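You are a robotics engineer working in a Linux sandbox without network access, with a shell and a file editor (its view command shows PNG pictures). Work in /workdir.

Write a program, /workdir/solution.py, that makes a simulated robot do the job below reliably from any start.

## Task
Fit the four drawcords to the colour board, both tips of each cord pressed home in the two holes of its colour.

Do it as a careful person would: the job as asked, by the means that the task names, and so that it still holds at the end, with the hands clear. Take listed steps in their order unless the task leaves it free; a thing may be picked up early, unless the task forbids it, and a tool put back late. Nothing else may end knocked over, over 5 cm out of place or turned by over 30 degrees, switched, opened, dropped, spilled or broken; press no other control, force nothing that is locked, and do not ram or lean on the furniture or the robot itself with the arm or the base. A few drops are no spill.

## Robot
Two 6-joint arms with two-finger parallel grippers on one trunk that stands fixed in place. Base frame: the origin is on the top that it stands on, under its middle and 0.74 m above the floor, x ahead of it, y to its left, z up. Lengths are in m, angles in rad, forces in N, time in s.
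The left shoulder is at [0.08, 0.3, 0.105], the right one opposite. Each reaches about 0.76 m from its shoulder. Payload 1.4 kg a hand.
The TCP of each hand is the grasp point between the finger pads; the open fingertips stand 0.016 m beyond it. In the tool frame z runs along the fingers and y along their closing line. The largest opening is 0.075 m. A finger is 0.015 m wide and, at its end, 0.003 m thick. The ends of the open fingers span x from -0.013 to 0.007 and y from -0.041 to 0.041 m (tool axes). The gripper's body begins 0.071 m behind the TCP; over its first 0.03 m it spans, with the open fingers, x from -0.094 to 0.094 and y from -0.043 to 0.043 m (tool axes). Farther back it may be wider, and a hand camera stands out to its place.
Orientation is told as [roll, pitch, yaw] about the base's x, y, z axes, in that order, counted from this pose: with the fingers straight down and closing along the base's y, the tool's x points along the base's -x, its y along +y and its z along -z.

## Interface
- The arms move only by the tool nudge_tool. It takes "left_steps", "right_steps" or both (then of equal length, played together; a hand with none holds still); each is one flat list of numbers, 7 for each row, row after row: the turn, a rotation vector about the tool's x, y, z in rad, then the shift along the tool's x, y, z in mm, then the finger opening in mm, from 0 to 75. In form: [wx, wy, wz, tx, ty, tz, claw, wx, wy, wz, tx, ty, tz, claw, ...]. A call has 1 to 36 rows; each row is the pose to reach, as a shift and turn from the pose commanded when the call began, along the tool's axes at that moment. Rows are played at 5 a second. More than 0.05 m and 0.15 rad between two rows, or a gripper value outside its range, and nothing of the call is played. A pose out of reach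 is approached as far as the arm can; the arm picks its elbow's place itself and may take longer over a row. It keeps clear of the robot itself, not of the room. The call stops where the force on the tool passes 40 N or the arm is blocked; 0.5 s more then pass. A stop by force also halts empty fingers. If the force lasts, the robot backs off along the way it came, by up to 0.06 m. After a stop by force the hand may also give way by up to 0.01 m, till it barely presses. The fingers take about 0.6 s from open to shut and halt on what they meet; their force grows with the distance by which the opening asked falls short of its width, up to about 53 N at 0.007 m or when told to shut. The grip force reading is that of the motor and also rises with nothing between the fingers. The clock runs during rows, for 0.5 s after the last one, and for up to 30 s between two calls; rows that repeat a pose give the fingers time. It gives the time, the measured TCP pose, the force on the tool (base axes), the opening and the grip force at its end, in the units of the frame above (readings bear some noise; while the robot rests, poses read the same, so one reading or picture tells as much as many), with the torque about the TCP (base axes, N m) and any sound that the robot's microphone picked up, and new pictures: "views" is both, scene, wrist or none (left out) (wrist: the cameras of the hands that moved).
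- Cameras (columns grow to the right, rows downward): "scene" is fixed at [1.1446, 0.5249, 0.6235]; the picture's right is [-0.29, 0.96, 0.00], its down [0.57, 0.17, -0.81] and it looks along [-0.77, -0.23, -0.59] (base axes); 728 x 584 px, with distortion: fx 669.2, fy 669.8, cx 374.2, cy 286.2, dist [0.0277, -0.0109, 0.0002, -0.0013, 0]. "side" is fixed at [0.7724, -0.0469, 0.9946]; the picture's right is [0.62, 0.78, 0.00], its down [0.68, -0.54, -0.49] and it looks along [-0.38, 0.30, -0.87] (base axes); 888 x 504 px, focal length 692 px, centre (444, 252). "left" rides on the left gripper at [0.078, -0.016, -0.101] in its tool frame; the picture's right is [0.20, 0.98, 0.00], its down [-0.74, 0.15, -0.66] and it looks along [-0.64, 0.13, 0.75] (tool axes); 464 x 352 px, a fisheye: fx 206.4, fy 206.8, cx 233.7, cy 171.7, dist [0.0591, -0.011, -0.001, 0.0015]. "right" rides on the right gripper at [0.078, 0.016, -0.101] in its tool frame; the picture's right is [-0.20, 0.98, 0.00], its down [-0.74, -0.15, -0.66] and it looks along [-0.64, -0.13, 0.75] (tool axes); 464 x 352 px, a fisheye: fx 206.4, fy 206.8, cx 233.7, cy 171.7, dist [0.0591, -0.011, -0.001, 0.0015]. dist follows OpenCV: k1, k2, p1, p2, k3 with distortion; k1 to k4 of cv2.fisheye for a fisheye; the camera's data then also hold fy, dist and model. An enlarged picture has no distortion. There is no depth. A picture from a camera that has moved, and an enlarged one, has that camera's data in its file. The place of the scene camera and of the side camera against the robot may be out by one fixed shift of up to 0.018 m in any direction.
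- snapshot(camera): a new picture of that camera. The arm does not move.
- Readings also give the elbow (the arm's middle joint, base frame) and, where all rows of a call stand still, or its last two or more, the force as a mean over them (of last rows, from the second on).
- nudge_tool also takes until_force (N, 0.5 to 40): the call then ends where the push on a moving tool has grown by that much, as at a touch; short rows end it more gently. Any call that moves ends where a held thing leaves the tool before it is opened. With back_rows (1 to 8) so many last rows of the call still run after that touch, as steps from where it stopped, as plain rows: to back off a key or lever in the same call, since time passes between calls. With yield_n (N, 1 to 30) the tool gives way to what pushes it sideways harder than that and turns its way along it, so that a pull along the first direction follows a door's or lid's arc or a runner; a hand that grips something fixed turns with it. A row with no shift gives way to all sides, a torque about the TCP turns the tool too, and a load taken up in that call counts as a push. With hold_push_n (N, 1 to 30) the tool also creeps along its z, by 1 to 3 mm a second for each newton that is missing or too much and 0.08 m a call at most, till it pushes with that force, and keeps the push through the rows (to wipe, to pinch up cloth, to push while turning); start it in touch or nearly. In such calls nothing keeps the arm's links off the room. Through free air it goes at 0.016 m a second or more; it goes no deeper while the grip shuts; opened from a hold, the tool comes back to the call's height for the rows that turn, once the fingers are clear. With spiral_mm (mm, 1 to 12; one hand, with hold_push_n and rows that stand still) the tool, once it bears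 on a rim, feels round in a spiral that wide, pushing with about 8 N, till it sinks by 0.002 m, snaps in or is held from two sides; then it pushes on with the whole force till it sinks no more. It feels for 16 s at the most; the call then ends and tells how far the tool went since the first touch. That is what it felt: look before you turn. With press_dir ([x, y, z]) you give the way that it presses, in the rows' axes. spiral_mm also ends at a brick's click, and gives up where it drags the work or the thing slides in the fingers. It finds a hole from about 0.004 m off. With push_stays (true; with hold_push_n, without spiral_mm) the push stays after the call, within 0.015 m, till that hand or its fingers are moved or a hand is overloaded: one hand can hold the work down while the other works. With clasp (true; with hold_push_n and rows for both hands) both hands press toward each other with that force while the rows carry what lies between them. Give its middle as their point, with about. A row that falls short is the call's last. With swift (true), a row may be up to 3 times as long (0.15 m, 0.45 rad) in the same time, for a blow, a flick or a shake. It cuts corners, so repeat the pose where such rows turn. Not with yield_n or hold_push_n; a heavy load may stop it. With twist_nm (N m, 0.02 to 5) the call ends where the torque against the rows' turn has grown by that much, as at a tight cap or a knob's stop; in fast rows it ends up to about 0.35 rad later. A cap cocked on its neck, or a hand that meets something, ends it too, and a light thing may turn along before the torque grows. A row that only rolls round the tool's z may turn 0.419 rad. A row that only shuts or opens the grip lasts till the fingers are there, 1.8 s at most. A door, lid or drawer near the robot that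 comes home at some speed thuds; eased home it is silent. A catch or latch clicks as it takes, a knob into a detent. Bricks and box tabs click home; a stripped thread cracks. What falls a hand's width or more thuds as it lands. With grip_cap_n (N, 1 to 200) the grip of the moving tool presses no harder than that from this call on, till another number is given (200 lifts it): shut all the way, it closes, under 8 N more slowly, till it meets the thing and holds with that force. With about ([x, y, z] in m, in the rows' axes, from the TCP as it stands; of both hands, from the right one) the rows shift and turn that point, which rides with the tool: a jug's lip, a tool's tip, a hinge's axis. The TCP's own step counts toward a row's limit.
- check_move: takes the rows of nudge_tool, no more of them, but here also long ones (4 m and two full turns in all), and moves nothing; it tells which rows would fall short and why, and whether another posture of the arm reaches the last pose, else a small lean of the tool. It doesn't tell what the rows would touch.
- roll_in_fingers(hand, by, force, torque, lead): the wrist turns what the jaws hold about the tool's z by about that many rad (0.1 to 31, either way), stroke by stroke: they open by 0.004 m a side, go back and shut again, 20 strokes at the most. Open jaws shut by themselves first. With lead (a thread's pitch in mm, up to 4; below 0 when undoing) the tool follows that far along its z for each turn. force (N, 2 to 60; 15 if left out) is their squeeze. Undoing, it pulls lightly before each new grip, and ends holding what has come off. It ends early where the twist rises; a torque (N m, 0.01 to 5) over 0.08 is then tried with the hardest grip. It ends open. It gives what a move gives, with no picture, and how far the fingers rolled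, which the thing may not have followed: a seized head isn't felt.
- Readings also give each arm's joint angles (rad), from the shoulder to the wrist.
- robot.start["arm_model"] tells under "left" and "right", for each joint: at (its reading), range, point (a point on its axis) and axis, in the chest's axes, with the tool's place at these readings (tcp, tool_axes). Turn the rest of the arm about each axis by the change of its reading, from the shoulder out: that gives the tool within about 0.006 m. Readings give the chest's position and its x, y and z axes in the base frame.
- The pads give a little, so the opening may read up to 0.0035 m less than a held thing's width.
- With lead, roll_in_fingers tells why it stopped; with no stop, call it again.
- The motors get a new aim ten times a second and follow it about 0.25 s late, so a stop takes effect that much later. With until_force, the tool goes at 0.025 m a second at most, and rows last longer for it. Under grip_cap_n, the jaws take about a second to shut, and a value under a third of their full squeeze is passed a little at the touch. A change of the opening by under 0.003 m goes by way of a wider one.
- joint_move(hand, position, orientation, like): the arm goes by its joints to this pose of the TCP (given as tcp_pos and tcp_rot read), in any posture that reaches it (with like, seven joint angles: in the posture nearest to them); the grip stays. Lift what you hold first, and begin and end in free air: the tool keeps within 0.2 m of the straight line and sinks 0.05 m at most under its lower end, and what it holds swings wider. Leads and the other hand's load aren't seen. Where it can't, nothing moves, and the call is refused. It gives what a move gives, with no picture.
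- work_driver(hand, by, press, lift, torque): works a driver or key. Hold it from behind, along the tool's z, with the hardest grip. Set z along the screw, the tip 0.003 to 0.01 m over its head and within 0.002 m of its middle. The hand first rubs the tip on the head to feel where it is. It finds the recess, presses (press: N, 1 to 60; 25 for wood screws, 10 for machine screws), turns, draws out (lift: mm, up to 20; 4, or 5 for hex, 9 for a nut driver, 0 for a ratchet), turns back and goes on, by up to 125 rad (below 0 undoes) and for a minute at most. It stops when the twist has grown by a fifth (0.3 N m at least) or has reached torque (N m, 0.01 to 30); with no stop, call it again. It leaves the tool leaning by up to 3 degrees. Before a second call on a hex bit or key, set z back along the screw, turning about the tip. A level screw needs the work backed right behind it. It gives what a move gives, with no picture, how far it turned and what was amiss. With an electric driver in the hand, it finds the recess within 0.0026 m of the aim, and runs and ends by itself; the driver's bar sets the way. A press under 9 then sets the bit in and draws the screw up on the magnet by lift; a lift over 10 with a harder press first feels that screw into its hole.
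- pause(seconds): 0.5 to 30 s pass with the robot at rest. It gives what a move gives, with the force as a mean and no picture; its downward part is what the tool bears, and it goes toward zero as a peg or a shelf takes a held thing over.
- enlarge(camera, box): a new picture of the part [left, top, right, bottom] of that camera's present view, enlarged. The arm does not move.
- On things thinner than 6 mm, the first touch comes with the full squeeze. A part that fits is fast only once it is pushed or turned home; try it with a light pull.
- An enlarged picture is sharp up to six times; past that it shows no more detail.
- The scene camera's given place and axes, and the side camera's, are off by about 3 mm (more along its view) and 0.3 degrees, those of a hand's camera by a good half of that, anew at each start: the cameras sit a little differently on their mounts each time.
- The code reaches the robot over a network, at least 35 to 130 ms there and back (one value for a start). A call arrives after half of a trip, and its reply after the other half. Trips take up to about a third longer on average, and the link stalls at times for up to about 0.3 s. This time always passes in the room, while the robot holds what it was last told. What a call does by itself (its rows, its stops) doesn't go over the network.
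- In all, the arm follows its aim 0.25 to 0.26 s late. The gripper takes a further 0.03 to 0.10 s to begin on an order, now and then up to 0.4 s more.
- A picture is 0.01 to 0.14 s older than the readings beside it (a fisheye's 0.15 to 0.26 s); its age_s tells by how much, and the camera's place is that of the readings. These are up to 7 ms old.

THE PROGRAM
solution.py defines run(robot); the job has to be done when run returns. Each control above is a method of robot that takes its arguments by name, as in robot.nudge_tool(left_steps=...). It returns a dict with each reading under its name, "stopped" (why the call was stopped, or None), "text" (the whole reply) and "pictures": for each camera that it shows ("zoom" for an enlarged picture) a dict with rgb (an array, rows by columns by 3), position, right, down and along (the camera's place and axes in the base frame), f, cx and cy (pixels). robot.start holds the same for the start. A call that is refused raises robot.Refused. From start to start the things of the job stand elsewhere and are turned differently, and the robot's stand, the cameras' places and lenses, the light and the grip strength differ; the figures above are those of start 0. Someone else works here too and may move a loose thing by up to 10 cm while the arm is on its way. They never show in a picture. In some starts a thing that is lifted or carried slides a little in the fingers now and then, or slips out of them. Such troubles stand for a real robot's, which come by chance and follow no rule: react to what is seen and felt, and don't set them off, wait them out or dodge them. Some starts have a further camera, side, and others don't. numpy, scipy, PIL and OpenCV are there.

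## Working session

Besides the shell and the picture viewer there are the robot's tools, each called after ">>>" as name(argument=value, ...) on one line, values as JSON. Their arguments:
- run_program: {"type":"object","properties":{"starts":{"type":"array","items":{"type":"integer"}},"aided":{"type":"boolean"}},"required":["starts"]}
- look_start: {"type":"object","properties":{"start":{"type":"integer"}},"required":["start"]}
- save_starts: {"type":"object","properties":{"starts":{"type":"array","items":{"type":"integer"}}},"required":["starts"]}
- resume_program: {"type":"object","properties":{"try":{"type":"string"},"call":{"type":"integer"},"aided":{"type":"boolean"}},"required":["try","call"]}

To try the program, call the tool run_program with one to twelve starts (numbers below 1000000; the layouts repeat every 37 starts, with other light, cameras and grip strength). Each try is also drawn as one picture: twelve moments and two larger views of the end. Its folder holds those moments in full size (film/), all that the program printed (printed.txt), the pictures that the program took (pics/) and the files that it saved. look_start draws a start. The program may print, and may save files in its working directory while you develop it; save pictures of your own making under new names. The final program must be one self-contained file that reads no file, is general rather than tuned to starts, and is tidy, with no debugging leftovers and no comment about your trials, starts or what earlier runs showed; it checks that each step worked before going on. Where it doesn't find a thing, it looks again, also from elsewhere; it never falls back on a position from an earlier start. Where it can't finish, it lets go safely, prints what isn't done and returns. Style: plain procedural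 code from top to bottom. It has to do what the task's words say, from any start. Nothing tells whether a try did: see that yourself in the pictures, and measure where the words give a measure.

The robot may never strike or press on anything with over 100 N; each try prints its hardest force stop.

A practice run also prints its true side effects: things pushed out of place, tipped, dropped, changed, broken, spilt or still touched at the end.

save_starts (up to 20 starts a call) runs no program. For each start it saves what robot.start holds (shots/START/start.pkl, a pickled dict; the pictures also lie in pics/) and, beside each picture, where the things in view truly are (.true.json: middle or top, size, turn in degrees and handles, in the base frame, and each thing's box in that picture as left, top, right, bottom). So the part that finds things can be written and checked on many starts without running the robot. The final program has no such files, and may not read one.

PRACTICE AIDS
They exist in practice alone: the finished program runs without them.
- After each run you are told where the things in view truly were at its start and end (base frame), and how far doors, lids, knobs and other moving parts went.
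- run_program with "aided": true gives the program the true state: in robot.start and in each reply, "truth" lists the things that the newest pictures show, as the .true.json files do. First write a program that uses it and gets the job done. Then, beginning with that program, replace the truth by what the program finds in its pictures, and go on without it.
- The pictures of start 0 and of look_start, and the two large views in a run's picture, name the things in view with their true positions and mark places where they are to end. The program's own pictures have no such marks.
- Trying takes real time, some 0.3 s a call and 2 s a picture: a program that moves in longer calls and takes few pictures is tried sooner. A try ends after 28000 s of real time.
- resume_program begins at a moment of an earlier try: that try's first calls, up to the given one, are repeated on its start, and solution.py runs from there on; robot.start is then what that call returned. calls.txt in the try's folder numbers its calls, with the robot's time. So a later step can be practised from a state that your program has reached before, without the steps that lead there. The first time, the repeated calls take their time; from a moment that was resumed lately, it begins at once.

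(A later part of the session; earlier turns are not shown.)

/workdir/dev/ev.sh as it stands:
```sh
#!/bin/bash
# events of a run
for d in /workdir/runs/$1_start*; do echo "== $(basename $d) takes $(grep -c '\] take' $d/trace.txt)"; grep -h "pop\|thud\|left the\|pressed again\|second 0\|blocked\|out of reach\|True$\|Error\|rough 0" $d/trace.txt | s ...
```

>>> run_program(starts=[130,131,133,134,136,139,140,141], aided=true)

```text
start 130: the simulator could not run this start; take another

start 131: the program ran to its end; ended at 787 s after 467 calls; force stops 0; side effects: none; picture: runs/025_start131/film.png
truly, at the start (base frame, m): green drawcord middle [0.555, 0.409, 0.003]; green cord tip middle [0.595, 0.331, 0.006], turned 69.0 degrees; green cord tip middle [0.61, 0.371, 0.006], turned 69.0 degrees; red drawcord middle [0.278, 0.145, 0.003]; red cord tip middle [0.297, 0.064, 0.006], turned 28.0 degrees; red cord tip middle [0.334, 0.083, 0.006], turned 28.0 degrees; blue drawcord middle [0.639, 0.557, 0.003]; blue cord tip middle [0.664, 0.477, 0.006], turned 31.0 degrees; blue cord tip middle [0.699, 0.499, 0.006], turned 31.0 degrees; orange drawcord middle [0.297, 0.245, 0.003]; orange cord tip middle [0.33, 0.167, 0.006], turned 38.0 degrees; orange cord tip middle [0.363, 0.193, 0.006], turned 38.0 degrees; mailer right front ear middle [0.107, -0.21, 0.002], turned to -0.0 degrees (shut 90.0, open 0.0); label middle [0.168, 0.023, 0.075], turned 45.0 degrees; label feeder middle [0.141, 0.05, 0.038], turned 45.0 degrees; mailer right inner wall middle [0.098, -0.1, 0.002], turned to 0.0 degrees (shut 90.0, open 0.0)
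truly, at the end (base frame, m): green drawcord middle [0.351, 0.273, 0.07]; green cord tip middle [0.416, 0.256, 0.03], turned 145.0 degrees; green cord tip middle [0.352, 0.319, 0.029], turned -25.0 degrees; red drawcord middle [0.404, 0.29, 0.05]; red cord tip middle [0.451, 0.291, 0.029], turned 86.0 degrees; red cord tip middle [0.387, 0.355, 0.03], turned -25.0 degrees; blue drawcord middle [0.446, 0.365, 0.106]; blue cord tip middle [0.423, 0.391, 0.029], turned -15.0 degrees; blue cord tip middle [0.486, 0.327, 0.029], turned 131.0 degrees; orange drawcord middle [0.472, 0.37, 0.081]; orange cord tip middle [0.522, 0.362, 0.029], turned 115.0 degrees; orange cord tip middle [0.458, 0.426, 0.029], turned -11.0 degrees; mailer right front ear middle [0.107, -0.21, 0.002], turned to -0.0 degrees (shut 90.0, open 0.0); label middle [0.168, 0.023, 0.075], turned 45.0 degrees; mailer right inner wall middle [0.098, -0.1, 0.002], turned to 0.0 degrees (shut 90.0, open 0.0); label feeder middle [0.141, 0.05, 0.038], turned 45.0 degrees
truly, parts that move: mailer right front ear turns from 90 (shut) to 0 (open) degrees: -0 at the start, -0 to -0 on the way, -0 at the end; mailer right inner wall turns from 90 (shut) to 0 (open) degrees: 0 at the start, 0 to 0 on the way, 0 at the end; mailer right wall top turns from 90 (shut) to 0 (open) degrees: 0 at the start, 0 to 0 on the way, 0 at the end; mailer front wall turns from 90 (shut) to 0 (open) degrees: 0 at the start, 0 to 0 on the way, 0 at the end
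Done: all four cords are fitted.
calls 467 pictures 201 cpu 89 no side [0, 1, 2, 3, 4, 5, 6, 7]

start 133: the program ran to its end; ended at 974 s after 625 calls; force stops 0; side effects: none; picture: runs/025_start133/film.png
truly, at the start (base frame, m): green drawcord middle [0.56, 0.466, 0.003]; green cord tip middle [0.603, 0.394, 0.006], turned 45.0 degrees; green cord tip middle [0.633, 0.423, 0.006], turned 45.0 degrees; red drawcord middle [0.241, 0.23, 0.003]; red cord tip middle [0.26, 0.148, 0.006], turned 28.0 degrees; red cord tip middle [0.297, 0.168, 0.006], turned 28.0 degrees; blue drawcord middle [0.644, 0.534, 0.003]; blue cord tip middle [0.683, 0.46, 0.006], turned 42.0 degrees; blue cord tip middle [0.714, 0.488, 0.006], turned 42.0 degrees; orange drawcord middle [0.363, 0.179, 0.003]; orange cord tip middle [0.438, 0.141, 0.006], turned 78.0 degrees; orange cord tip middle [0.447, 0.182, 0.006], turned 78.0 degrees; stock carton middle [0.272, 0.675, 0.06], turned 41.0 degrees; mailer right front ear middle [0.107, -0.21, 0.002], turned to -0.0 degrees (shut 90.0, open 0.0); mailer right inner wall middle [0.098, -0.1, 0.002], turned to 0.0 degrees (shut 90.0, open 0.0); mailer right wall top middle [0.076, -0.122, 0.002], turned to 0.0 degrees (shut 90.0, open 0.0)
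truly, at the end (base frame, m): green drawcord middle [0.37, 0.292, 0.103]; green cord tip middle [0.352, 0.32, 0.029], turned -20.0 degrees; green cord tip middle [0.416, 0.257, 0.029], turned 97.0 degrees; red drawcord middle [0.41, 0.329, 0.104]; red cord tip middle [0.388, 0.355, 0.029], turned -25.0 degrees; red cord tip middle [0.451, 0.291, 0.029], turned 113.0 degrees; blue drawcord middle [0.447, 0.333, 0.055]; blue cord tip middle [0.486, 0.327, 0.029], turned -24.0 degrees; blue cord tip middle [0.423, 0.39, 0.03], turned -127.0 degrees; orange drawcord middle [0.479, 0.369, 0.071]; orange cord tip middle [0.522, 0.362, 0.029], turned -172.0 degrees; orange cord tip middle [0.458, 0.426, 0.029], turned -9.0 degrees; mailer right front ear middle [0.107, -0.21, 0.002], turned to -0.0 degrees (shut 90.0, open 0.0); label middle [0.168, 0.023, 0.075], turned 45.0 degrees; label feeder middle [0.141, 0.05, 0.038], turned 45.0 degrees; mailer right inner wall middle [0.098, -0.1, 0.002], turned to 0.0 degrees (shut 90.0, open 0.0)
truly, parts that move: mailer right front ear turns from 90 (shut) to 0 (open) degrees: -0 at the start, -0 to -0 on the way, -0 at the end; mailer right inner wall turns from 90 (shut) to 0 (open) degrees: 0 at the start, 0 to 0 on the way, 0 at the end; mailer right wall top turns from 90 (shut) to 0 (open) degrees: 0 at the start, 0 to 0 on the way, 0 at the end; mailer front wall turns from 90 (shut) to 0 (open) degrees: 0 at the start, 0 to 0 on the way, 0 at the end
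Done: all four cords are fitted.
calls 625 pictures 244 cpu 95 no side [0, 1, 2, 3, 4, 5, 6, 7]

start 134: the program ran to its end; ended at 1177 s after 770 calls; force stops 0; side effects: none; picture: runs/025_start134/film.png
truly, at the start (base frame, m): green drawcord middle [0.55, 0.449, 0.003]; green cord tip middle [0.582, 0.372, 0.006], turned 36.0 degrees; green cord tip middle [0.616, 0.397, 0.006], turned 36.0 degrees; red drawcord middle [0.385, 0.139, 0.003]; red cord tip middle [0.449, 0.085, 0.006], turned 65.0 degrees; red cord tip middle [0.467, 0.123, 0.006], turned 65.0 degrees; blue drawcord middle [0.633, 0.557, 0.003]; blue cord tip middle [0.676, 0.485, 0.006], turned 45.0 degrees; blue cord tip middle [0.705, 0.515, 0.006], turned 45.0 degrees; orange drawcord middle [0.428, 0.205, 0.003]; orange cord tip middle [0.487, 0.192, 0.006], turned 57.0 degrees; orange cord tip middle [0.51, 0.227, 0.006], turned 57.0 degrees; stock carton middle [0.272, 0.675, 0.06], turned 41.0 degrees; mailer right front ear middle [0.107, -0.21, 0.002], turned to -0.0 degrees (shut 90.0, open 0.0); mailer right inner wall middle [0.098, -0.1, 0.002], turned to 0.0 degrees (shut 90.0, open 0.0); mailer right wall top middle [0.076, -0.122, 0.002], turned to 0.0 degrees (shut 90.0, open 0.0)
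truly, at the end (base frame, m): green drawcord middle [0.371, 0.295, 0.104]; green cord tip middle [0.352, 0.32, 0.029], turned -25.0 degrees; green cord tip middle [0.416, 0.257, 0.031], turned 102.0 degrees; red drawcord middle [0.417, 0.291, 0.051]; red cord tip middle [0.451, 0.291, 0.029], turned 66.0 degrees; red cord tip middle [0.388, 0.355, 0.029], turned -24.0 degrees; blue drawcord middle [0.422, 0.352, 0.061]; blue cord tip middle [0.422, 0.391, 0.031], turned -16.0 degrees; blue cord tip middle [0.486, 0.327, 0.03], turned 114.0 degrees; orange drawcord middle [0.451, 0.39, 0.043]; orange cord tip middle [0.458, 0.426, 0.029], turned -10.0 degrees; orange cord tip middle [0.521, 0.362, 0.029], turned -19.0 degrees; mailer right front ear middle [0.107, -0.21, 0.002], turned to -0.0 degrees (shut 90.0, open 0.0); label middle [0.168, 0.023, 0.075], turned 45.0 degrees; mailer right inner wall middle [0.098, -0.1, 0.002], turned to 0.0 degrees (shut 90.0, open 0.0); label feeder middle [0.141, 0.05, 0.038], turned 45.0 degrees
truly, parts that move: mailer right front ear turns from 90 (shut) to 0 (open) degrees: -0 at the start, -0 to -0 on the way, -0 at the end; mailer right inner wall turns from 90 (shut) to 0 (open) degrees: 0 at the start, 0 to 0 on the way, 0 at the end; mailer right wall top turns from 90 (shut) to 0 (open) degrees: 0 at the start, 0 to 0 on the way, 0 at the end; mailer front wall turns from 90 (shut) to 0 (open) degrees: 0 at the start, 0 to 0 on the way, 0 at the end
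Not done: a tip of the green cord is in its hole but not pressed fully home.
calls 770 pictures 325 cpu 131 no side [0, 1, 2, 3, 4, 5, 6, 7]

start 136: the program ran to its end; ended at 833 s after 573 calls; force stops 0; side effects: none; picture: runs/025_start136/film.png
truly, at the start (base frame, m): green drawcord middle [0.567, 0.334, 0.003]; green cord tip middle [0.546, 0.257, 0.006], turned 43.0 degrees; green cord tip middle [0.577, 0.285, 0.006], turned 43.0 degrees; red drawcord middle [0.368, 0.122, 0.003]; red cord tip middle [0.434, 0.07, 0.006], turned 67.0 degrees; red cord tip middle [0.45, 0.109, 0.006], turned 67.0 degrees; blue drawcord middle [0.552, 0.603, 0.003]; blue cord tip middle [0.583, 0.525, 0.006], turned 36.0 degrees; blue cord tip middle [0.617, 0.55, 0.006], turned 36.0 degrees; orange drawcord middle [0.427, 0.199, 0.003]; orange cord tip middle [0.48, 0.162, 0.006], turned 40.0 degrees; orange cord tip middle [0.512, 0.19, 0.006], turned 41.0 degrees; mailer right front ear middle [0.107, -0.21, 0.002], turned to -0.0 degrees (shut 90.0, open 0.0); label middle [0.168, 0.023, 0.075], turned 45.0 degrees; label feeder middle [0.141, 0.05, 0.038], turned 45.0 degrees; mailer right inner wall middle [0.098, -0.1, 0.002], turned to 0.0 degrees (shut 90.0, open 0.0)
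truly, at the end (base frame, m): green drawcord middle [0.369, 0.264, 0.074]; green cord tip middle [0.352, 0.32, 0.029], turned -26.0 degrees; green cord tip middle [0.416, 0.256, 0.029], turned 110.0 degrees; red drawcord middle [0.402, 0.297, 0.062]; red cord tip middle [0.451, 0.291, 0.029], turned -33.0 degrees; red cord tip middle [0.388, 0.355, 0.029], turned -131.0 degrees; blue drawcord middle [0.441, 0.333, 0.065]; blue cord tip middle [0.486, 0.327, 0.029], turned 110.0 degrees; blue cord tip middle [0.423, 0.39, 0.029], turned -14.0 degrees; orange drawcord middle [0.47, 0.403, 0.1]; orange cord tip middle [0.458, 0.426, 0.029], turned -9.0 degrees; orange cord tip middle [0.522, 0.362, 0.029], turned -114.0 degrees; mailer right front ear middle [0.107, -0.21, 0.002], turned to -0.0 degrees (shut 90.0, open 0.0); label middle [0.168, 0.023, 0.075], turned 45.0 degrees; mailer right inner wall middle [0.098, -0.1, 0.002], turned to 0.0 degrees (shut 90.0, open 0.0); label feeder middle [0.141, 0.05, 0.038], turned 45.0 degrees
truly, parts that move: mailer right front ear turns from 90 (shut) to 0 (open) degrees: -0 at the start, -0 to -0 on the way, -0 at the end; mailer right inner wall turns from 90 (shut) to 0 (open) degrees: 0 at the start, 0 to 0 on the way, 0 at the end; mailer right wall top turns from 90 (shut) to 0 (open) degrees: 0 at the start, 0 to 0 on the way, 0 at the end; mailer front wall turns from 90 (shut) to 0 (open) degrees: 0 at the start, 0 to 0 on the way, 0 at the end
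Done: all four cords are fitted.
calls 573 pictures 273 cpu 104 side [0, 1, 2, 3, 4, 5, 6, 7]

start 139: the program ran to its end; ended at 713 s after 462 calls; force stops 0; side effects: none; picture: runs/025_start139/film.png
truly, at the start (base frame, m): green drawcord middle [0.617, 0.361, 0.003]; green cord tip middle [0.665, 0.293, 0.006], turned 49.0 degrees; green cord tip middle [0.692, 0.324, 0.006], turned 49.0 degrees; red drawcord middle [0.236, 0.196, 0.003]; red cord tip middle [0.223, 0.113, 0.006], turned 6.0 degrees; red cord tip middle [0.265, 0.117, 0.006], turned 6.0 degrees; blue drawcord middle [0.725, 0.461, 0.003]; blue cord tip middle [0.732, 0.378, 0.006], turned 19.0 degrees; blue cord tip middle [0.772, 0.391, 0.006], turned 19.0 degrees; orange drawcord middle [0.314, 0.265, 0.003]; orange cord tip middle [0.333, 0.183, 0.006], turned 28.0 degrees; orange cord tip middle [0.37, 0.203, 0.006], turned 28.0 degrees; mailer right front ear middle [0.107, -0.21, 0.002], turned to -0.0 degrees (shut 90.0, open 0.0); label middle [0.168, 0.023, 0.075], turned 45.0 degrees; label feeder middle [0.141, 0.05, 0.038], turned 45.0 degrees; mailer right inner wall middle [0.098, -0.1, 0.002], turned to 0.0 degrees (shut 90.0, open 0.0)
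truly, at the end (base frame, m): green drawcord middle [0.368, 0.268, 0.092]; green cord tip middle [0.416, 0.256, 0.029], turned 88.0 degrees; green cord tip middle [0.352, 0.32, 0.029], turned -19.0 degrees; red drawcord middle [0.422, 0.329, 0.098]; red cord tip middle [0.451, 0.291, 0.029], turned -53.0 degrees; red cord tip middle [0.388, 0.355, 0.029], turned -25.0 degrees; blue drawcord middle [0.447, 0.364, 0.106]; blue cord tip middle [0.423, 0.391, 0.029], turned -15.0 degrees; blue cord tip middle [0.486, 0.327, 0.029], turned 140.0 degrees; orange drawcord middle [0.468, 0.37, 0.077]; orange cord tip middle [0.522, 0.362, 0.029], turned 113.0 degrees; orange cord tip middle [0.458, 0.426, 0.029], turned -10.0 degrees; mailer right front ear middle [0.107, -0.21, 0.002], turned to -0.0 degrees (shut 90.0, open 0.0); label middle [0.168, 0.023, 0.075], turned 45.0 degrees; mailer right inner wall middle [0.098, -0.1, 0.002], turned to 0.0 degrees (shut 90.0, open 0.0); label feeder middle [0.141, 0.05, 0.038], turned 45.0 degrees
truly, parts that move: mailer right front ear turns from 90 (shut) to 0 (open) degrees: -0 at the start, -0 to -0 on the way, -0 at the end; mailer right inner wall turns from 90 (shut) to 0 (open) degrees: 0 at the start, 0 to 0 on the way, 0 at the end; mailer right wall top turns from 90 (shut) to 0 (open) degrees: 0 at the start, 0 to 0 on the way, 0 at the end; mailer front wall turns from 90 (shut) to 0 (open) degrees: 0 at the start, 0 to 0 on the way, 0 at the end
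Done: all four cords are fitted.
calls 462 pictures 193 cpu 83 no side [0, 1, 2, 3, 4, 5, 6, 7]

start 140: the program ran to its end; ended at 816 s after 495 calls; force stops 0; side effects: none; picture: runs/025_start140/film.png
truly, at the start (base frame, m): green drawcord middle [0.575, 0.343, 0.003]; green cord tip middle [0.573, 0.261, 0.006], turned 52.0 degrees; green cord tip middle [0.599, 0.294, 0.006], turned 53.0 degrees; red drawcord middle [0.32, 0.082, 0.003]; red cord tip middle [0.389, 0.036, 0.006], turned 71.0 degrees; red cord tip middle [0.403, 0.076, 0.006], turned 71.0 degrees; blue drawcord middle [0.614, 0.566, 0.003]; blue cord tip middle [0.611, 0.483, 0.006], turned 12.0 degrees; blue cord tip middle [0.652, 0.492, 0.006], turned 12.0 degrees; orange drawcord middle [0.416, 0.191, 0.003]; orange cord tip middle [0.462, 0.13, 0.006], turned 37.0 degrees; orange cord tip middle [0.496, 0.155, 0.006], turned 37.0 degrees; mailer right front ear middle [0.107, -0.21, 0.002], turned to -0.0 degrees (shut 90.0, open 0.0); label middle [0.168, 0.023, 0.075], turned 45.0 degrees; label feeder middle [0.141, 0.05, 0.038], turned 45.0 degrees; mailer right inner wall middle [0.098, -0.1, 0.002], turned to 0.0 degrees (shut 90.0, open 0.0)
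truly, at the end (base frame, m): green drawcord middle [0.364, 0.263, 0.075]; green cord tip middle [0.352, 0.32, 0.029], turned -21.0 degrees; green cord tip middle [0.415, 0.256, 0.029], turned 141.0 degrees; red drawcord middle [0.41, 0.329, 0.104]; red cord tip middle [0.388, 0.355, 0.029], turned -25.0 degrees; red cord tip middle [0.451, 0.291, 0.029], turned 108.0 degrees; blue drawcord middle [0.443, 0.362, 0.104]; blue cord tip middle [0.423, 0.391, 0.029], turned -15.0 degrees; blue cord tip middle [0.486, 0.327, 0.029], turned 117.0 degrees; orange drawcord middle [0.473, 0.405, 0.104]; orange cord tip middle [0.458, 0.426, 0.03], turned -10.0 degrees; orange cord tip middle [0.522, 0.362, 0.029], turned -20.0 degrees; mailer right front ear middle [0.107, -0.21, 0.002], turned to -0.0 degrees (shut 90.0, open 0.0); label middle [0.168, 0.023, 0.075], turned 45.0 degrees; label feeder middle [0.141, 0.05, 0.038], turned 45.0 degrees; mailer right inner wall middle [0.098, -0.1, 0.002], turned to 0.0 degrees (shut 90.0, open 0.0)
truly, parts that move: mailer right front ear turns from 90 (shut) to 0 (open) degrees: -0 at the start, -0 to -0 on the way, -0 at the end; mailer right inner wall turns from 90 (shut) to 0 (open) degrees: 0 at the start, 0 to 0 on the way, 0 at the end; mailer right wall top turns from 90 (shut) to 0 (open) degrees: 0 at the start, 0 to 0 on the way, 0 at the end; mailer front wall turns from 90 (shut) to 0 (open) degrees: 0 at the start, 0 to 0 on the way, 0 at the end
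Done: all four cords are fitted.
calls 495 pictures 208 cpu 92 no side [0, 1, 2, 3, 4, 5, 6, 7]

start 141: the program ran to its end; ended at 802 s after 566 calls; force stops 0; side effects: none; picture: runs/025_start141/film.png
truly, at the start (base frame, m): green drawcord middle [0.576, 0.404, 0.003]; green cord tip middle [0.622, 0.333, 0.006], turned 49.0 degrees; green cord tip middle [0.65, 0.365, 0.006], turned 49.0 degrees; red drawcord middle [0.226, 0.181, 0.003]; red cord tip middle [0.262, 0.106, 0.006], turned 40.0 degrees; red cord tip middle [0.294, 0.133, 0.006], turned 40.0 degrees; blue drawcord middle [0.63, 0.594, 0.003]; blue cord tip middle [0.636, 0.51, 0.006], turned 18.0 degrees; blue cord tip middle [0.675, 0.523, 0.006], turned 18.0 degrees; orange drawcord middle [0.404, 0.15, 0.003]; orange cord tip middle [0.476, 0.107, 0.006], turned 74.0 degrees; orange cord tip middle [0.488, 0.147, 0.006], turned 74.0 degrees; stock carton middle [0.272, 0.675, 0.06], turned 41.0 degrees; mailer right front ear middle [0.107, -0.21, 0.002], turned to -0.0 degrees (shut 90.0, open 0.0); mailer right inner wall middle [0.098, -0.1, 0.002], turned to 0.0 degrees (shut 90.0, open 0.0); mailer right wall top middle [0.076, -0.122, 0.002], turned to 0.0 degrees (shut 90.0, open 0.0)
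truly, at the end (base frame, m): green drawcord middle [0.366, 0.269, 0.091]; green cord tip middle [0.415, 0.255, 0.029], turned 91.0 degrees; green cord tip middle [0.352, 0.32, 0.029], turned -20.0 degrees; red drawcord middle [0.422, 0.326, 0.099]; red cord tip middle [0.451, 0.291, 0.029], turned -52.0 degrees; red cord tip middle [0.388, 0.355, 0.029], turned -24.0 degrees; blue drawcord middle [0.44, 0.362, 0.103]; blue cord tip middle [0.423, 0.391, 0.029], turned -20.0 degrees; blue cord tip middle [0.486, 0.327, 0.029], turned 107.0 degrees; orange drawcord middle [0.489, 0.406, 0.106]; orange cord tip middle [0.458, 0.426, 0.029], turned -10.0 degrees; orange cord tip middle [0.522, 0.362, 0.029], turned -19.0 degrees; mailer right front ear middle [0.107, -0.21, 0.002], turned to -0.0 degrees (shut 90.0, open 0.0); label middle [0.168, 0.023, 0.075], turned 45.0 degrees; label feeder middle [0.141, 0.05, 0.038], turned 45.0 degrees; mailer right inner wall middle [0.098, -0.1, 0.002], turned to 0.0 degrees (shut 90.0, open 0.0)
truly, parts that move: mailer right front ear turns from 90 (shut) to 0 (open) degrees: -0 at the start, -0 to -0 on the way, -0 at the end; mailer right inner wall turns from 90 (shut) to 0 (open) degrees: 0 at the start, 0 to 0 on the way, 0 at the end; mailer right wall top turns from 90 (shut) to 0 (open) degrees: 0 at the start, 0 to 0 on the way, 0 at the end; mailer front wall turns from 90 (shut) to 0 (open) degrees: 0 at the start, 0 to 0 on the way, 0 at the end
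Done: all four cords are fitted.
calls 566 pictures 268 cpu 111 side [0, 1, 2, 3, 4, 5, 6, 7]
```

```bash
cd /workdir; dev/ev.sh 025
```

```text
== 025_start131 takes 11
[247 415s] pressed again [0.1, 2.6, -11.1] F [-0.6, -0.7, 13.7]
== 025_start133 takes 11
   ! 243 361.3 row 3 the held thing left the tool
   ! 244 362.2 row 2 the held thing left the tool
== 025_start134 takes 18
   ! 90 129.0 row 4 the held thing left the tool
   ! 140 210.0 None ['heard: pop']
[237 348s] rough 0  [[272, -65, 6, 90], [314, -65, 6, 90]]
[246 352s] rough 0  [[272, -65, 6, 90], [314, -65, 6, 90]]
[255 358s] rough 0  [[272, -65, 6, 90], [314, -65, 6, 90]]
[257 362s] rough 0  [[272, -65, 6, 90], [314, -65, 6, 90]]
[259 365s] rough 0  [[272, -65, 6, 90], [314, -65, 6, 90]]
[261 370s] rough 0  [[272, -65, 6, 90], [314, -65, 6, 90]]
[406 604s] pressed again [-1.0, 0.2, -10.2] F [-1.6, -2.3, 16.2]
[427 637s] pressed again [-1.5, -0.4, -8.7] F [0.6, -0.1, 15.6]
[449 677s] pressed again [0.1, -2.0, -9.2] F [-0.9, -0.3, 15.9]
[712 1081s] pressed again [-1.3, -0.6, -9.3] F [0.7, -0.8, 15.1]
[734 1117s] pressed again [-2.4, 1.2, -10.1] F [0.8, -1.3, 13.9]
[755 1153s] pressed again [-3.0, -0.3, -10.8] F [0.0, 0.0, 14.2]
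== 025_start136 takes 12
   ! 363 530.4 row 17 the held thing left the tool
== 025_start139 takes 10
   ! 133 203.0 row 3 the held thing left the tool
   ! 134 203.9 row 2 the held thing left the tool
   ! 135 205.4 row 2 the held thing left the tool
   ! 136 206.3 row 2 the held thing left the tool
   ! 137 207.3 row 2 the held thing left the tool
== 025_start140 takes 11
   ! 88 139.1 row 2 the held thing left the tool
   ! 89 140.0 row 1 the held thing left the tool
== 025_start141 takes 12
   ! 116 148.8 row 2 the held thing left the tool
   ! 117 149.8 row 3 the held thing left the tool
   ! 329 452.7 row 2 the held thing left the tool
   ! 330 454.1 row 5 the held thing left the tool
```

```bash
cd /workdir; cp -r src src_025; awk '/^\[3[4-9][0-9] |^\[4[0-6][0-9] |^\[6[6-9][0-9] |^\[7|^ +! (3[4-9]|4[0-6]|6[6-9]|7[0-9])[0-9] /' runs/025_start134/trace.txt | grep -v "shapes\|chart\|check [2367]\|again 1\|\] aim" | sed 's/p\[[^]]*\] //; s/\.0\b//g; s/, /,/g' | cut -c1-110
```

```text
[344 508s] down [0.3,2.3,-1.1] F [-2.1,-0.2,-0.4] open 0.0319
[345 510s] shut [0.3,2.3,-1.1] F [-3.3,-2.2,0.5] open 0.0116
[351 533s] touch -1 [-1.1,-1.8,10.3]
[355 534s] in hand 1 b[14,-33,44] az49 tilt2 b0.01 e[0,-1,0]/7 | was [-1.3,0,16] 32 now [-1.7,0.3,15.6] 31 -0 
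[355 534s] seating 4 [ 0.46  0.22 -0.86] 0.06
[360 542s] press 5 [-0.8,-1,-1.6] F [0,-3.1,9.1]
[366 550s] touch 2 [-0.5,-1.7,10.1]
[370 551s] in hand 1 b[15,-32,41] az47 tilt2 b0.01 e[1,-1,1]/8 | was [-1.4,0.3,15.2] 31 now [-1.3,0.1,15.2] 29
[370 551s] seating 4 [ 0.44  0.21 -0.87] 0.06
[377 561s] press 5 [-0.3,-1.5,-0.2] F [1.3,-0.1,6.3]
[383 569s] press 5 [3,1.8,-4.1] F [-2.4,-0.1,7.1]
   ! 384 571.4 None ['heard: snap']
[384 571s] press 12 [1.6,1.8,-9.9] F [-2.8,-0.4,13.3]
[387 576s] seated [4,5,6,7]
[398 587s] check 4 1.00 1.1 1 b[25,-45,30] az-125 tilt1 b0.04 e[-1,-2,0]/2 
[398 587s] check 5 1.00 1.9 1 b[25,46,31] az-130 tilt1 b0.01 e[0,-2,0]/5 
[398 587s] take 0.006 slant 40 cost 0.61 [ 0.6   0.22 -0.77] [18.2,42.5,46.4]
[404 599s] down [-1.5,-1.4,1.1] F [-0.8,-1.9,2.4] open 0.0325
[405 601s] shut [-0.6,-2.2,1.1] F [-2.8,-2.3,3.6] open 0.0112
[406 604s] pressed again [-1,0.2,-10.2] F [-1.6,-2.3,16.2]
[419 621s] check 4 1.00 1.1 1 b[25,-45,30] az-154 tilt1 b0.03 e[-2,-2,0]/1 
[419 621s] check 5 1.00 2.7 1 b[25,46,32] az128 tilt1 b0.01 e[-1,-2,0]/3 
[419 621s] take 0.006 slant 35 cost 0.67 [ 0.44  0.37 -0.82] [20,40.8,45.8]
[425 632s] down [-0.4,-2.2,2.2] F [0.6,-1.4,3.1] open 0.0318
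[426 634s] shut [-0.7,-1.4,0.4] F [-0.1,-3.1,3.8] open 0.0111
[427 637s] pressed again [-1.5,-0.4,-8.7] F [0.6,-0.1,15.6]
[440 659s] check 4 1.00 0.5 1 b[26,-45,30] az-39 tilt0 b0.03 e[0,-2,0]/1 
[440 659s] check 5 1.00 2 1 b[25,46,31] az22 tilt0 b0.01 e[-1,-2,0]/4 
[440 659s] take 0.006 slant 30 cost 0.78 [ 0.44  0.29 -0.85] [20.1,41.4,45]
[447 672s] down [-0.3,-2.5,3.2] F [0.3,-1.9,2.8] open 0.0323
[448 674s] shut [-1.3,-1.3,1.4] F [-0.4,-2.3,4] open 0.0122
[449 677s] pressed again [0.1,-2,-9.2] F [-0.9,-0.3,15.9]
[462 693s] check 4 1.00 0.4 1 b[25,-45,29] az4 tilt0 b0.03 e[-1,-2,-1]/1 
[462 693s] check 5 1.00 1.7 1 b[25,47,31] az-37 tilt1 b0.01 e[-1,-1,0]/5 
[462 693s] ===== red
[661 1003s] in hand 1 g[-85,-33,44] az15 tilt2 b0.03 e[0,-2,0]/2 | was [-3,0.6,16.3] 33 now [-2.9,0.7,16.2] 32
[661 1003s] seating 0 [ 0.53  0.09 -0.84] 0.04
[666 1009s] press 5 [0.4,-0,-4.9] F [-0.7,-0.6,9]
[667 1012s] press 12 [-2.2,-0.2,-8.3] F [0.2,-1.3,14.2]
[668 1014s] press 18 [-1.5,1.5,-9.1] F [-1.4,-1.6,21.3]
[669 1016s] press 25 [-3.8,3.1,-14.1] F [-0.8,0.3,26.3]
[674 1024s] touch 0.9 [-4.4,-2.1,12.9]
[678 1026s] in hand 1 g[-86,-34,44] az25 tilt3 b0.03 e[-1,-2,-1]/3 | was [-3.3,0.7,16.8] 32 now [-2.9,1,16.9] 
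[678 1026s] seating 0 [ 0.5   0.09 -0.86] 0.03
[683 1033s] press 5 [-0.8,-0.5,-2.5] F [-0.4,-0.1,5.2]
[688 1040s] press 5 [1.8,0.4,-6.5] F [-0.2,-1.5,9.7]
[689 1042s] press 12 [1.1,1.1,-9.9] F [-1.8,-0.2,13.9]
   ! 690 1044 None ['heard: snap']
[690 1044s] press 18 [0,1.5,-10.7] F [-1.7,-0.7,21.7]
[693 1049s] seated [0,1,2,3,4,5,6,7]
[703 1062s] check 0 1.00 2.2 1 g[-74,-45,31] az126 tilt1 b0.03 e[-1,-2,0]/4 
[703 1062s] check 1 1.00 0.2 1 g[-74,45,29] az3 tilt1 b0.04 e[0,-2,0]/1 
[703 1062s] check 4 1.00 0.6 1 b[25,-45,30] az79 tilt0 b0.03 e[-1,-2,0]/1 
[703 1062s] check 5 1.00 0.7 1 b[25,46,30] az-83 tilt2 b0.02 e[-1,-1,-1]/5 
[703 1062s] take 0.006 slant 30 cost 0.13 [ 0.47  0.17 -0.87] [-80.5,-47,45.3]
[710 1076s] down [-1.2,-3,1.2] F [0,-0.6,1.6] open 0.0325
[711 1078s] shut [-1.3,-1.7,1.1] F [-2,-2.4,4.1] open 0.0116
[712 1081s] pressed again [-1.3,-0.6,-9.3] F [0.7,-0.8,15.1]
[726 1098s] check 0 1.00 1.8 1 g[-74,-45,31] az108 tilt1 b0.03 e[0,-2,0]/4 
[726 1098s] check 1 1.00 -0.2 1 g[-75,45,29] az19 tilt0 b0.02 e[-1,-2,0]/1 
[726 1098s] check 4 1.00 0.5 1 b[25,-45,30] az14 tilt0 b0.03 e[-1,-2,0]/1 
[726 1098s] check 5 1.00 0.9 1 b[25,46,30] az-92 tilt1 b0.02 e[-1,-1,-1]/5 
[726 1098s] take 0.006 slant 35 cost 0.35 [ 0.54  0.24 -0.81] [-81.2,-47.4,44.8]
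[732 1112s] down [-1.5,-0.9,0.3] F [0,-1.4,0.9] open 0.0316
[733 1113s] shut [-0.3,-1.7,1.9] F [-1.4,-0.6,2.2] open 0.0117
[734 1117s] pressed again [-2.4,1.2,-10.1] F [0.8,-1.3,13.9]
[747 1133s] check 0 1.00 2.2 1 g[-74,-45,31] az102 tilt2 b0.03 e[0,-3,0]/4 
[747 1133s] check 1 1.00 -0.2 1 g[-75,45,29] az158 tilt0 b0.02 e[-1,-2,0]/1 
[747 1133s] check 4 1.00 0.6 1 b[25,-45,30] az35 tilt1 b0.03 e[-1,-2,0]/1 
[747 1133s] check 5 1.00 0.8 1 b[25,46,30] az-81 tilt2 b0.01 e[-1,-1,-1]/5 
[747 1133s] take 0.006 slant 35 cost 0.35 [ 0.59 -0.04 -0.81] [-81.7,-44.8,45.2]
[753 1148s] down [0.1,-0.7,0.9] F [-0.8,0.3,2.6] open 0.0317
[754 1149s] shut [0,-0.5,0.8] F [-2.6,-1.3,2.6] open 0.0117
[755 1153s] pressed again [-3,-0.3,-10.8] F [0,0,14.2]
[769 1170s] check 0 1.00 1.8 1 g[-74,-45,31] az55 tilt0 b0.03 e[0,-2,0]/5 
[769 1170s] check 1 1.00 -0.3 1 g[-75,45,29] az120 tilt0 b0.02 e[-1,-2,0]/1 
[769 1170s] check 4 1.00 0.4 1 b[25,-45,29] az66 tilt1 b0.03 e[-1,-2,-1]/1 
[769 1170s] check 5 1.00 0.6 1 b[25,46,30] az-84 tilt2 b0.01 e[-1,-1,-1]/5 
```

```bash
cd /workdir; ls; wc -l src/*; cat dev/build.sh; cat dev/ev.sh; cat dev/tr.sh
```

```text
dev
pics
runs
shots
solution.py
src
src_022
src_023
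src_024
src_025
src_old
start0
viz
  109 src/p1_head.py
   94 src/p2_arm.py
   87 src/p3_cam.py
  158 src/p4_board.py
  226 src/p5_move.py
  151 src/p6_tips.py
   47 src/p7_start.py
  892 src/p8_task.py
 1764 total
#!/bin/bash
# build.sh side|noside|mix shots [extra file]
cd /workdir
case $1 in side) W="True";; noside) W="False";; *) W="int(robot.start['pictures']['scene']['rgb'].sum())%2==0";; esac
{ cat src/p[1-8]*.py; echo "SHOOT=$2"; echo "def WITH_SIDE(robot): return $W"; cat dev/log.py; [ -n "$3" ] && cat $3; } > solution.py
python3 -m pyflakes solution.py 2>/dev/null | grep -v redefinition | head
#!/bin/bash
# events of a run
for d in /workdir/runs/$1_start*; do echo "== $(basename $d) takes $(grep -c '\] take' $d/trace.txt)"; grep -h "pop\|thud\|left the\|pressed again\|second 0\|blocked\|out of reach\|True$\|Error\|rough 0" $d/trace.txt | sed 's/stopped in //; s/(left hand): //; s/; the commanded.*//' | cut -c1-110; done
#!/bin/bash
# short trace
grep -v "\] press \|\] aim \|\] chart\|\] seating\|\] shut\|\] touch\|heard: snap" /workdir/runs/$1/trace.txt | sed 's/ | .*was/ was/; s/\] in hand 1 [^ ]* [^ ]* [^ ]* az[^ ]*/] hand/; s/\.0\b//g; s/, /,/g; s/  */ /g' | cut -c1-${2:-130}
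```

```bash
cd /workdir; cat src/p1_head.py src/p2_arm.py src/p3_cam.py
```

```text
"""Fit four drawcords to the colour board with the left arm.

Places are given in the board's frame: origin on the table under the board's middle, x along the
row of colours, z up. Lengths are in m, angles in rad unless a name says otherwise.
"""
from functools import lru_cache
from types import SimpleNamespace

import cv2
import numpy as np
from scipy.ndimage import map_coordinates, maximum_filter
from scipy.optimize import least_squares
from scipy.spatial import ConvexHull, cKDTree
from scipy.spatial.transform import Rotation

UP = np.array([0., 0., 1.])
DEG = np.pi / 180

# The board: holes 2k and 2k + 1 belong to colour k.
COLOURS = ['green', 'red', 'blue', 'orange']
BOARD_HALF = np.array([.104, .079])
BOARD_TOP = .022
HOLES = np.array([[x, y, BOARD_TOP] for x in (-.075, -.025, .025, .075) for y in (-.045, .045)])
RING = .013

# A cord's tip, measured from its middle along its axis toward the pin.
PIN_END = .016
SHOULDER = .007
PROFILE = np.array([[SHOULDER, .0061], [-.008, .0063], [-.013, .0053], [-.016, .0036]])
BODY_MIDDLE = -.004
TIP_RADIUS, CORD_RADIUS = .006, .002
CORD_LENGTH = .265
# A seated tip that is seen to stand higher than this is not yet home.
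PROUD = .0015
# How far from its seated tip a cord's other tip is laid to wait, and the height from which a held cord hangs free.
LANE, HANGING = .21, .23

# The chart of the table, and the height taken for anything else that stands on it.
MAP_HALF, MAP_STEP, TALL = .6, .003, .13

# The arm: how far each joint trails its command (rad), and its stiffness (N m/rad).
JOINTS = [0, 1, 3, 4, 5, 6]
LAG = np.array([.0045, .012, .010, .012, .009, .010])
STIFFNESS = np.array([80., 80., 80., 20., 10., 10.])
# Left unused at each end of a joint's range, to stay over the table and out of the stretched postures.
RANGE_INSET = np.array([[1.85, -1.85], [.95, -.02], [.56, -.5], [.02, -.02], [.25, -.25], [.02, -.02]])

# A finger's outline in tool x and z, with its thickness there.
FINGER = np.array([[10, -55, 24], [9, -25, 13], [8, -8, 6], [7, 5, 4], [7, 16, 3], [-5, 16, 3], [-13, 8, 4], [-26, -4, 7],
                   [-40, -17, 10], [-60, -32, 14], [-75, -41, 16], [-88, -48, 18]]) / 1000
# The box round the hand in which distances to it are tabled.
HAND_BOX, HAND_STEP = np.array([[-.14, -.1, -.27], [.14, .1, .05]]), .003
PAD = np.array([.001, 0, .010])
# Finger openings: round a lying tip, round anything else, and on a cord, which a full squeeze would crush.
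OPEN, WIDE, PINCH = .024, .032, .002
# How far the hand gives when the pin is pressed lightly on the board.
GIVE = .0015

S = SimpleNamespace()


# ---------------------------------------------------------------- geometry

def unit(v):
    return v / np.maximum(np.linalg.norm(v, axis=-1, keepdims=True), 1e-12)


def apply(R, v):
    return (R @ np.asarray(v)[..., None])[..., 0]


def rotation(vector):
    return Rotation.from_rotvec(vector).as_matrix()


def rotvec(R):
    return Rotation.from_matrix(R).as_rotvec()


def turn(axis, angle):
    K = np.cross(np.eye(3), axis)
    angle = np.asarray(angle)[..., None, None]
    return np.eye(3) + np.sin(angle) * K + (1 - np.cos(angle)) * (K @ K)


def heading(azimuth):
    return np.stack([np.cos(azimuth), np.sin(azimuth), np.zeros_like(azimuth)], -1)


def leaning(azimuth, lean):
    """Tool axes with the fingers leaning toward an azimuth: camera below if lean > 0, else on top."""
    return turn(UP, azimuth + np.pi * (np.asarray(lean) < 0)) @ turn([0, 1, 0], -np.asarray(lean)) @ np.diag([-1., 1, -1])


def laying(azimuth, slant):
    """Tool axes that lay a tip, held at this slant, flat with its pin toward an azimuth."""
    return turn(UP, azimuth + np.pi * (slant < 0)) @ turn([0, 1, 0], slant - np.copysign(np.pi / 2, slant)) @ np.diag([-1., 1, -1])


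def bow(start, corner, end):
    """Places along a curve that sets out toward a corner and comes in from it."""
    t = np.linspace(0, 1, 11)[1:, None]
    return (1 - t) ** 2 * start + 2 * t * (1 - t) * corner + t ** 2 * end


def combinations(*values):
    return [g.ravel() for g in np.meshgrid(*values, indexing='ij')]


# ---------------------------------------------------------------- the arm's model

def chain(q):
    """TCP, tool axes, joint axes and joint places in the base frame."""
    R, shift, axes, points = np.eye(3), np.zeros(3), [], []
    for i in range(6):
        axes.append(R @ S.axis[i])
        points.append(R @ S.point[i] + shift)
        Q = turn(S.axis[i], q[..., i] - S.at[i])
        shift = shift + apply(R, S.point[i] - Q @ S.point[i])
        R = R @ Q
    return R @ S.tcp + shift, R @ S.tool, axes, points


def jacobian(q, place):
    _, _, axes, points = chain(q)
    return np.vstack([np.cross(axes, place - np.array(points)).T, np.array(axes).T])


def load_arm(start):
    """Take the arm's model, restated at the posture where its axes lie along the base's."""
    model = start['arm_model']['left']
    chest = np.array(start['chest position'])
    S.at = np.array(model['at'])[JOINTS]
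    S.range = np.array(model['range'])[JOINTS] + RANGE_INSET
    S.axis, S.point = unit(np.array(model['axis'])[JOINTS]), np.array(model['point'])[JOINTS] + chest
    S.tcp = np.array(model['tcp']) + chest
    S.tool = Rotation.from_matrix(np.array(model['tool_axes']).T).as_matrix()
    square = np.array([0, S.at[1], S.at[2], S.at[3] + np.arcsin(S.axis[4, 2]), np.pi / 2, 0])
    S.tcp, S.tool, S.axis, S.point = map(np.array, chain(square))
    S.at = square
    S.q = np.array(start['left_joint angles'])[JOINTS]
    S.command, S.slack, S.reply = S.q.copy(), 0., start
    picture = start['pictures']['left']
    tool = Rotation.from_euler('xyz', start['left_tcp_rot']).as_matrix() @ np.diag([-1., 1, -1])
    S.mount = (picture['position'] - np.array(start['left_tcp_pos'])) @ tool, tool.T @ camera_axes(picture)


def errors(x=None):
    """The calibration, by name."""
    x = S.calibration if x is None else x
    return SimpleNamespace(offset=x[:6], origin=S.board[:3] + x[6:9], axes=rotation(x[9:12]) @ turn(UP, S.board[3]),
                           camera_shift=x[12:15], camera_turn=x[15:18], backlash=x[18] * np.eye(6)[0])


def tool_pose(q, slack=0., x=None):
    """The true TCP and tool axes at these motor angles."""
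    e = errors(x)
    p, R, _, _ = chain(q + e.offset + np.asarray(slack)[..., None] * e.backlash)
    return (p - e.origin) @ e.axes, e.axes.T @ R


def camera_pose(q, slack=0., x=None):
    e = errors(x)
    p, R = tool_pose(q, slack, x)
    return p + R @ (S.mount[0] + e.camera_shift), R @ rotation(e.camera_turn) @ S.mount[1]


def hand():
    return tool_pose(S.q, S.slack)


def motor_angles(p, R):
    """Motor angles for true tool poses; a place out of reach leaves the elbow past its range."""
    e = errors()
    M = e.axes @ R @ S.tool.T
    wrist = np.array([S.point[5, 0], S.point[0, 1], S.point[4, 2]])
    W = p @ e.axes.T + e.origin + M @ (wrist - S.tcp) - S.point[0]
    swing = np.arctan2(W[..., 1], W[..., 0])
    M = turn(UP, -swing) @ M
    pitch = np.arctan2(M[..., 0, 2], M[..., 2, 2])
    yaw = -np.arcsin(np.clip(M[..., 1, 2], -1, 1))
    roll = np.arctan2(M[..., 1, 0], M[..., 1, 1])
    foot, upper, fore, last = np.diff([*S.point[:4], wrist], axis=0) @ [1, 0, 1j]
    goal = np.hypot(W[..., 0], W[..., 1]) + 1j * W[..., 2] - foot - last * np.exp(-1j * pitch)
    cosine = (abs(goal) ** 2 - abs(upper) ** 2 - abs(fore) ** 2) / (2 * abs(upper * fore))
    elbow = np.angle(fore / upper) + np.arccos(np.clip(cosine, -1, 1))
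    shoulder = np.angle((upper + fore * np.exp(-1j * elbow)) / goal)
    q = np.stack([-swing, shoulder, elbow - np.maximum(cosine - 1, 0), pitch - shoulder - elbow, yaw, roll], -1)
    return q + S.at - e.offset


def spare(q):
    """The least angle that any joint has left before the end of its useful range."""
    return np.minimum(q - S.range[:, 0], S.range[:, 1] - q).min(-1)


def outward(place):
    """The azimuth in which a place lies from the arm's foot."""
    e = errors()
    d = place - (S.point[0] - e.origin) @ e.axes
    return np.arctan2(d[..., 1], d[..., 0])


# ---------------------------------------------------------------- cameras

def camera_axes(picture):
    return Rotation.from_matrix(np.stack([picture['right'], picture['down'], picture['along']], 1)).as_matrix()


def project(view, P):
    """Pixels (column, row) of places."""
    X = (P - view['position']) @ view['axes']
    if view.get('model') == 'fisheye':
        r = np.maximum(np.hypot(X[..., 0], X[..., 1]), 1e-9)
        t = np.arctan2(r, X[..., 2])
        scale = t * np.polyval([*view['dist'][::-1], 1], t * t) / r
        x, y = X[..., 0] * scale, X[..., 1] * scale
    else:
        depth = np.maximum(X[..., 2], 1e-3)
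        x, y = np.clip(X[..., 0] / depth, -1.5, 1.5), np.clip(X[..., 1] / depth, -1.5, 1.5)
        if 'dist' in view:
            k1, k2, p1, p2, k3 = view['dist']
            r2 = x * x + y * y
            g = np.polyval([k3, k2, k1, 1], r2)
            x, y = x * g + 2 * p1 * x * y + p2 * (r2 + 2 * x * x), y * g + p1 * (r2 + 2 * y * y) + 2 * p2 * x * y
    return np.stack([view['cx'] + view['f'] * x, view['cy'] + view.get('fy', view['f']) * y], -1)


def rays(view, pixels):
    xy = (pixels - [view['cx'], view['cy']]) / [view['f'], view.get('fy', view['f'])]
    if view.get('model') == 'fisheye':
        t = bent = np.linalg.norm(xy, axis=1)
        for _ in range(12):
            t = bent / np.polyval([*view['dist'][::-1], 1], t * t)
        return np.c_[unit(xy) * np.sin(t)[:, None], np.cos(t)] @ view['axes'].T
    if 'dist' in view:
        xy = cv2.undistortPoints(xy[:, None], np.eye(3), np.array(view['dist'], float))[:, 0]
    return unit(np.c_[xy, np.ones(len(xy))]) @ view['axes'].T


def sample(image, pixels, order=1):
    return map_coordinates(image, [pixels[..., 1], pixels[..., 0]], order=order)


def make_view(picture, position, axes, balance=None):
    """A picture with its camera's true pose, and each pixel labelled 1 to 4 by colour or marked as pale."""
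    rgb = picture['rgb'].astype(np.float32)
    if balance is None:
        high, low = rgb.max(2), rgb.min(2)
        plain = (high < 250) & (high - low <= .35 * high)
        white = np.median(rgb[plain & (high >= np.percentile(high[plain], 65))], 0)
        balance = (np.array([1.04, 1, .93]) / white).astype(np.float32)
    h, s, v = cv2.split(cv2.cvtColor(rgb * balance, cv2.COLOR_RGB2HSV))
    label = np.zeros(h.shape, np.uint8)
    label[(h > 85) & (h < 170) & (s > .25) & (v > .1)] = 1
    label[((h > 335) | (h < 10)) & (s > .4) & (v > .15)] = 2
    label[(h > 195) & (h < 255) & (s > .3) & (v > .12)] = 3
    label[(h >= 10) & (h < 42) & (s > np.interp(h, [22, 29], [.43, .6])) & (v > .25)] = 4
    label[(label == 4) & maximum_filter(label == 2, 5)] = 0
    pale = (s < np.where((h > 25) & (h < 80), .33, .2)) & (v > .5)
    return dict(picture, position=position, axes=axes, balance=balance, label=label, pale=pale)


def enlarged(view, place, radius):
    """An enlarged view of what lies within a radius of a place, or None if it is out of the picture."""
    rows, columns = view['label'].shape
    u = project(view, place)
    half = np.clip(view['f'] * radius / np.linalg.norm(place - view['position']), columns / 12, rows / 2 - 1)
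    if not (0 < u[0] < columns and 0 < u[1] < rows):
        return None
    u = np.clip(u, half, [columns - half, rows - half])
    box = [int(u[0] - half), int(u[1] - half), int(u[0] + half), int(u[1] + half)]
    zoom = S.robot.enlarge(camera=view['camera'], box=box)['pictures']['zoom']
    axes = view['axes'] @ camera_axes(view).T @ camera_axes(zoom)
    doubt = view.get('doubt', 0) + .005 * max(np.linalg.norm(place) - .1, 0) * (2 if view['camera'] == 'left' else .6)
    zoom = make_view(dict(zoom, camera=view['camera'], doubt=doubt), view['position'], axes, view['balance'])
    return zoom if view['camera'] == 'left' else without_arm(zoom)


def without_arm(view):
    """A view in which the arm's white links do not pass for bare ground."""
    e = errors()
    joints = (np.array(chain(S.q + e.offset)[3][:4]) - e.origin) @ e.axes
    hidden = np.zeros(view['pale'].shape, np.uint8)
    for place in np.linspace(joints[:-1], joints[1:], 12).reshape(-1, 3):
        radius = .055 * view['f'] / np.linalg.norm(place - view['position'])
        cv2.circle(hidden, project(view, place).astype(int).tolist(), int(radius), 1, -1)
    return dict(view, pale=view['pale'] & (hidden == 0))
```

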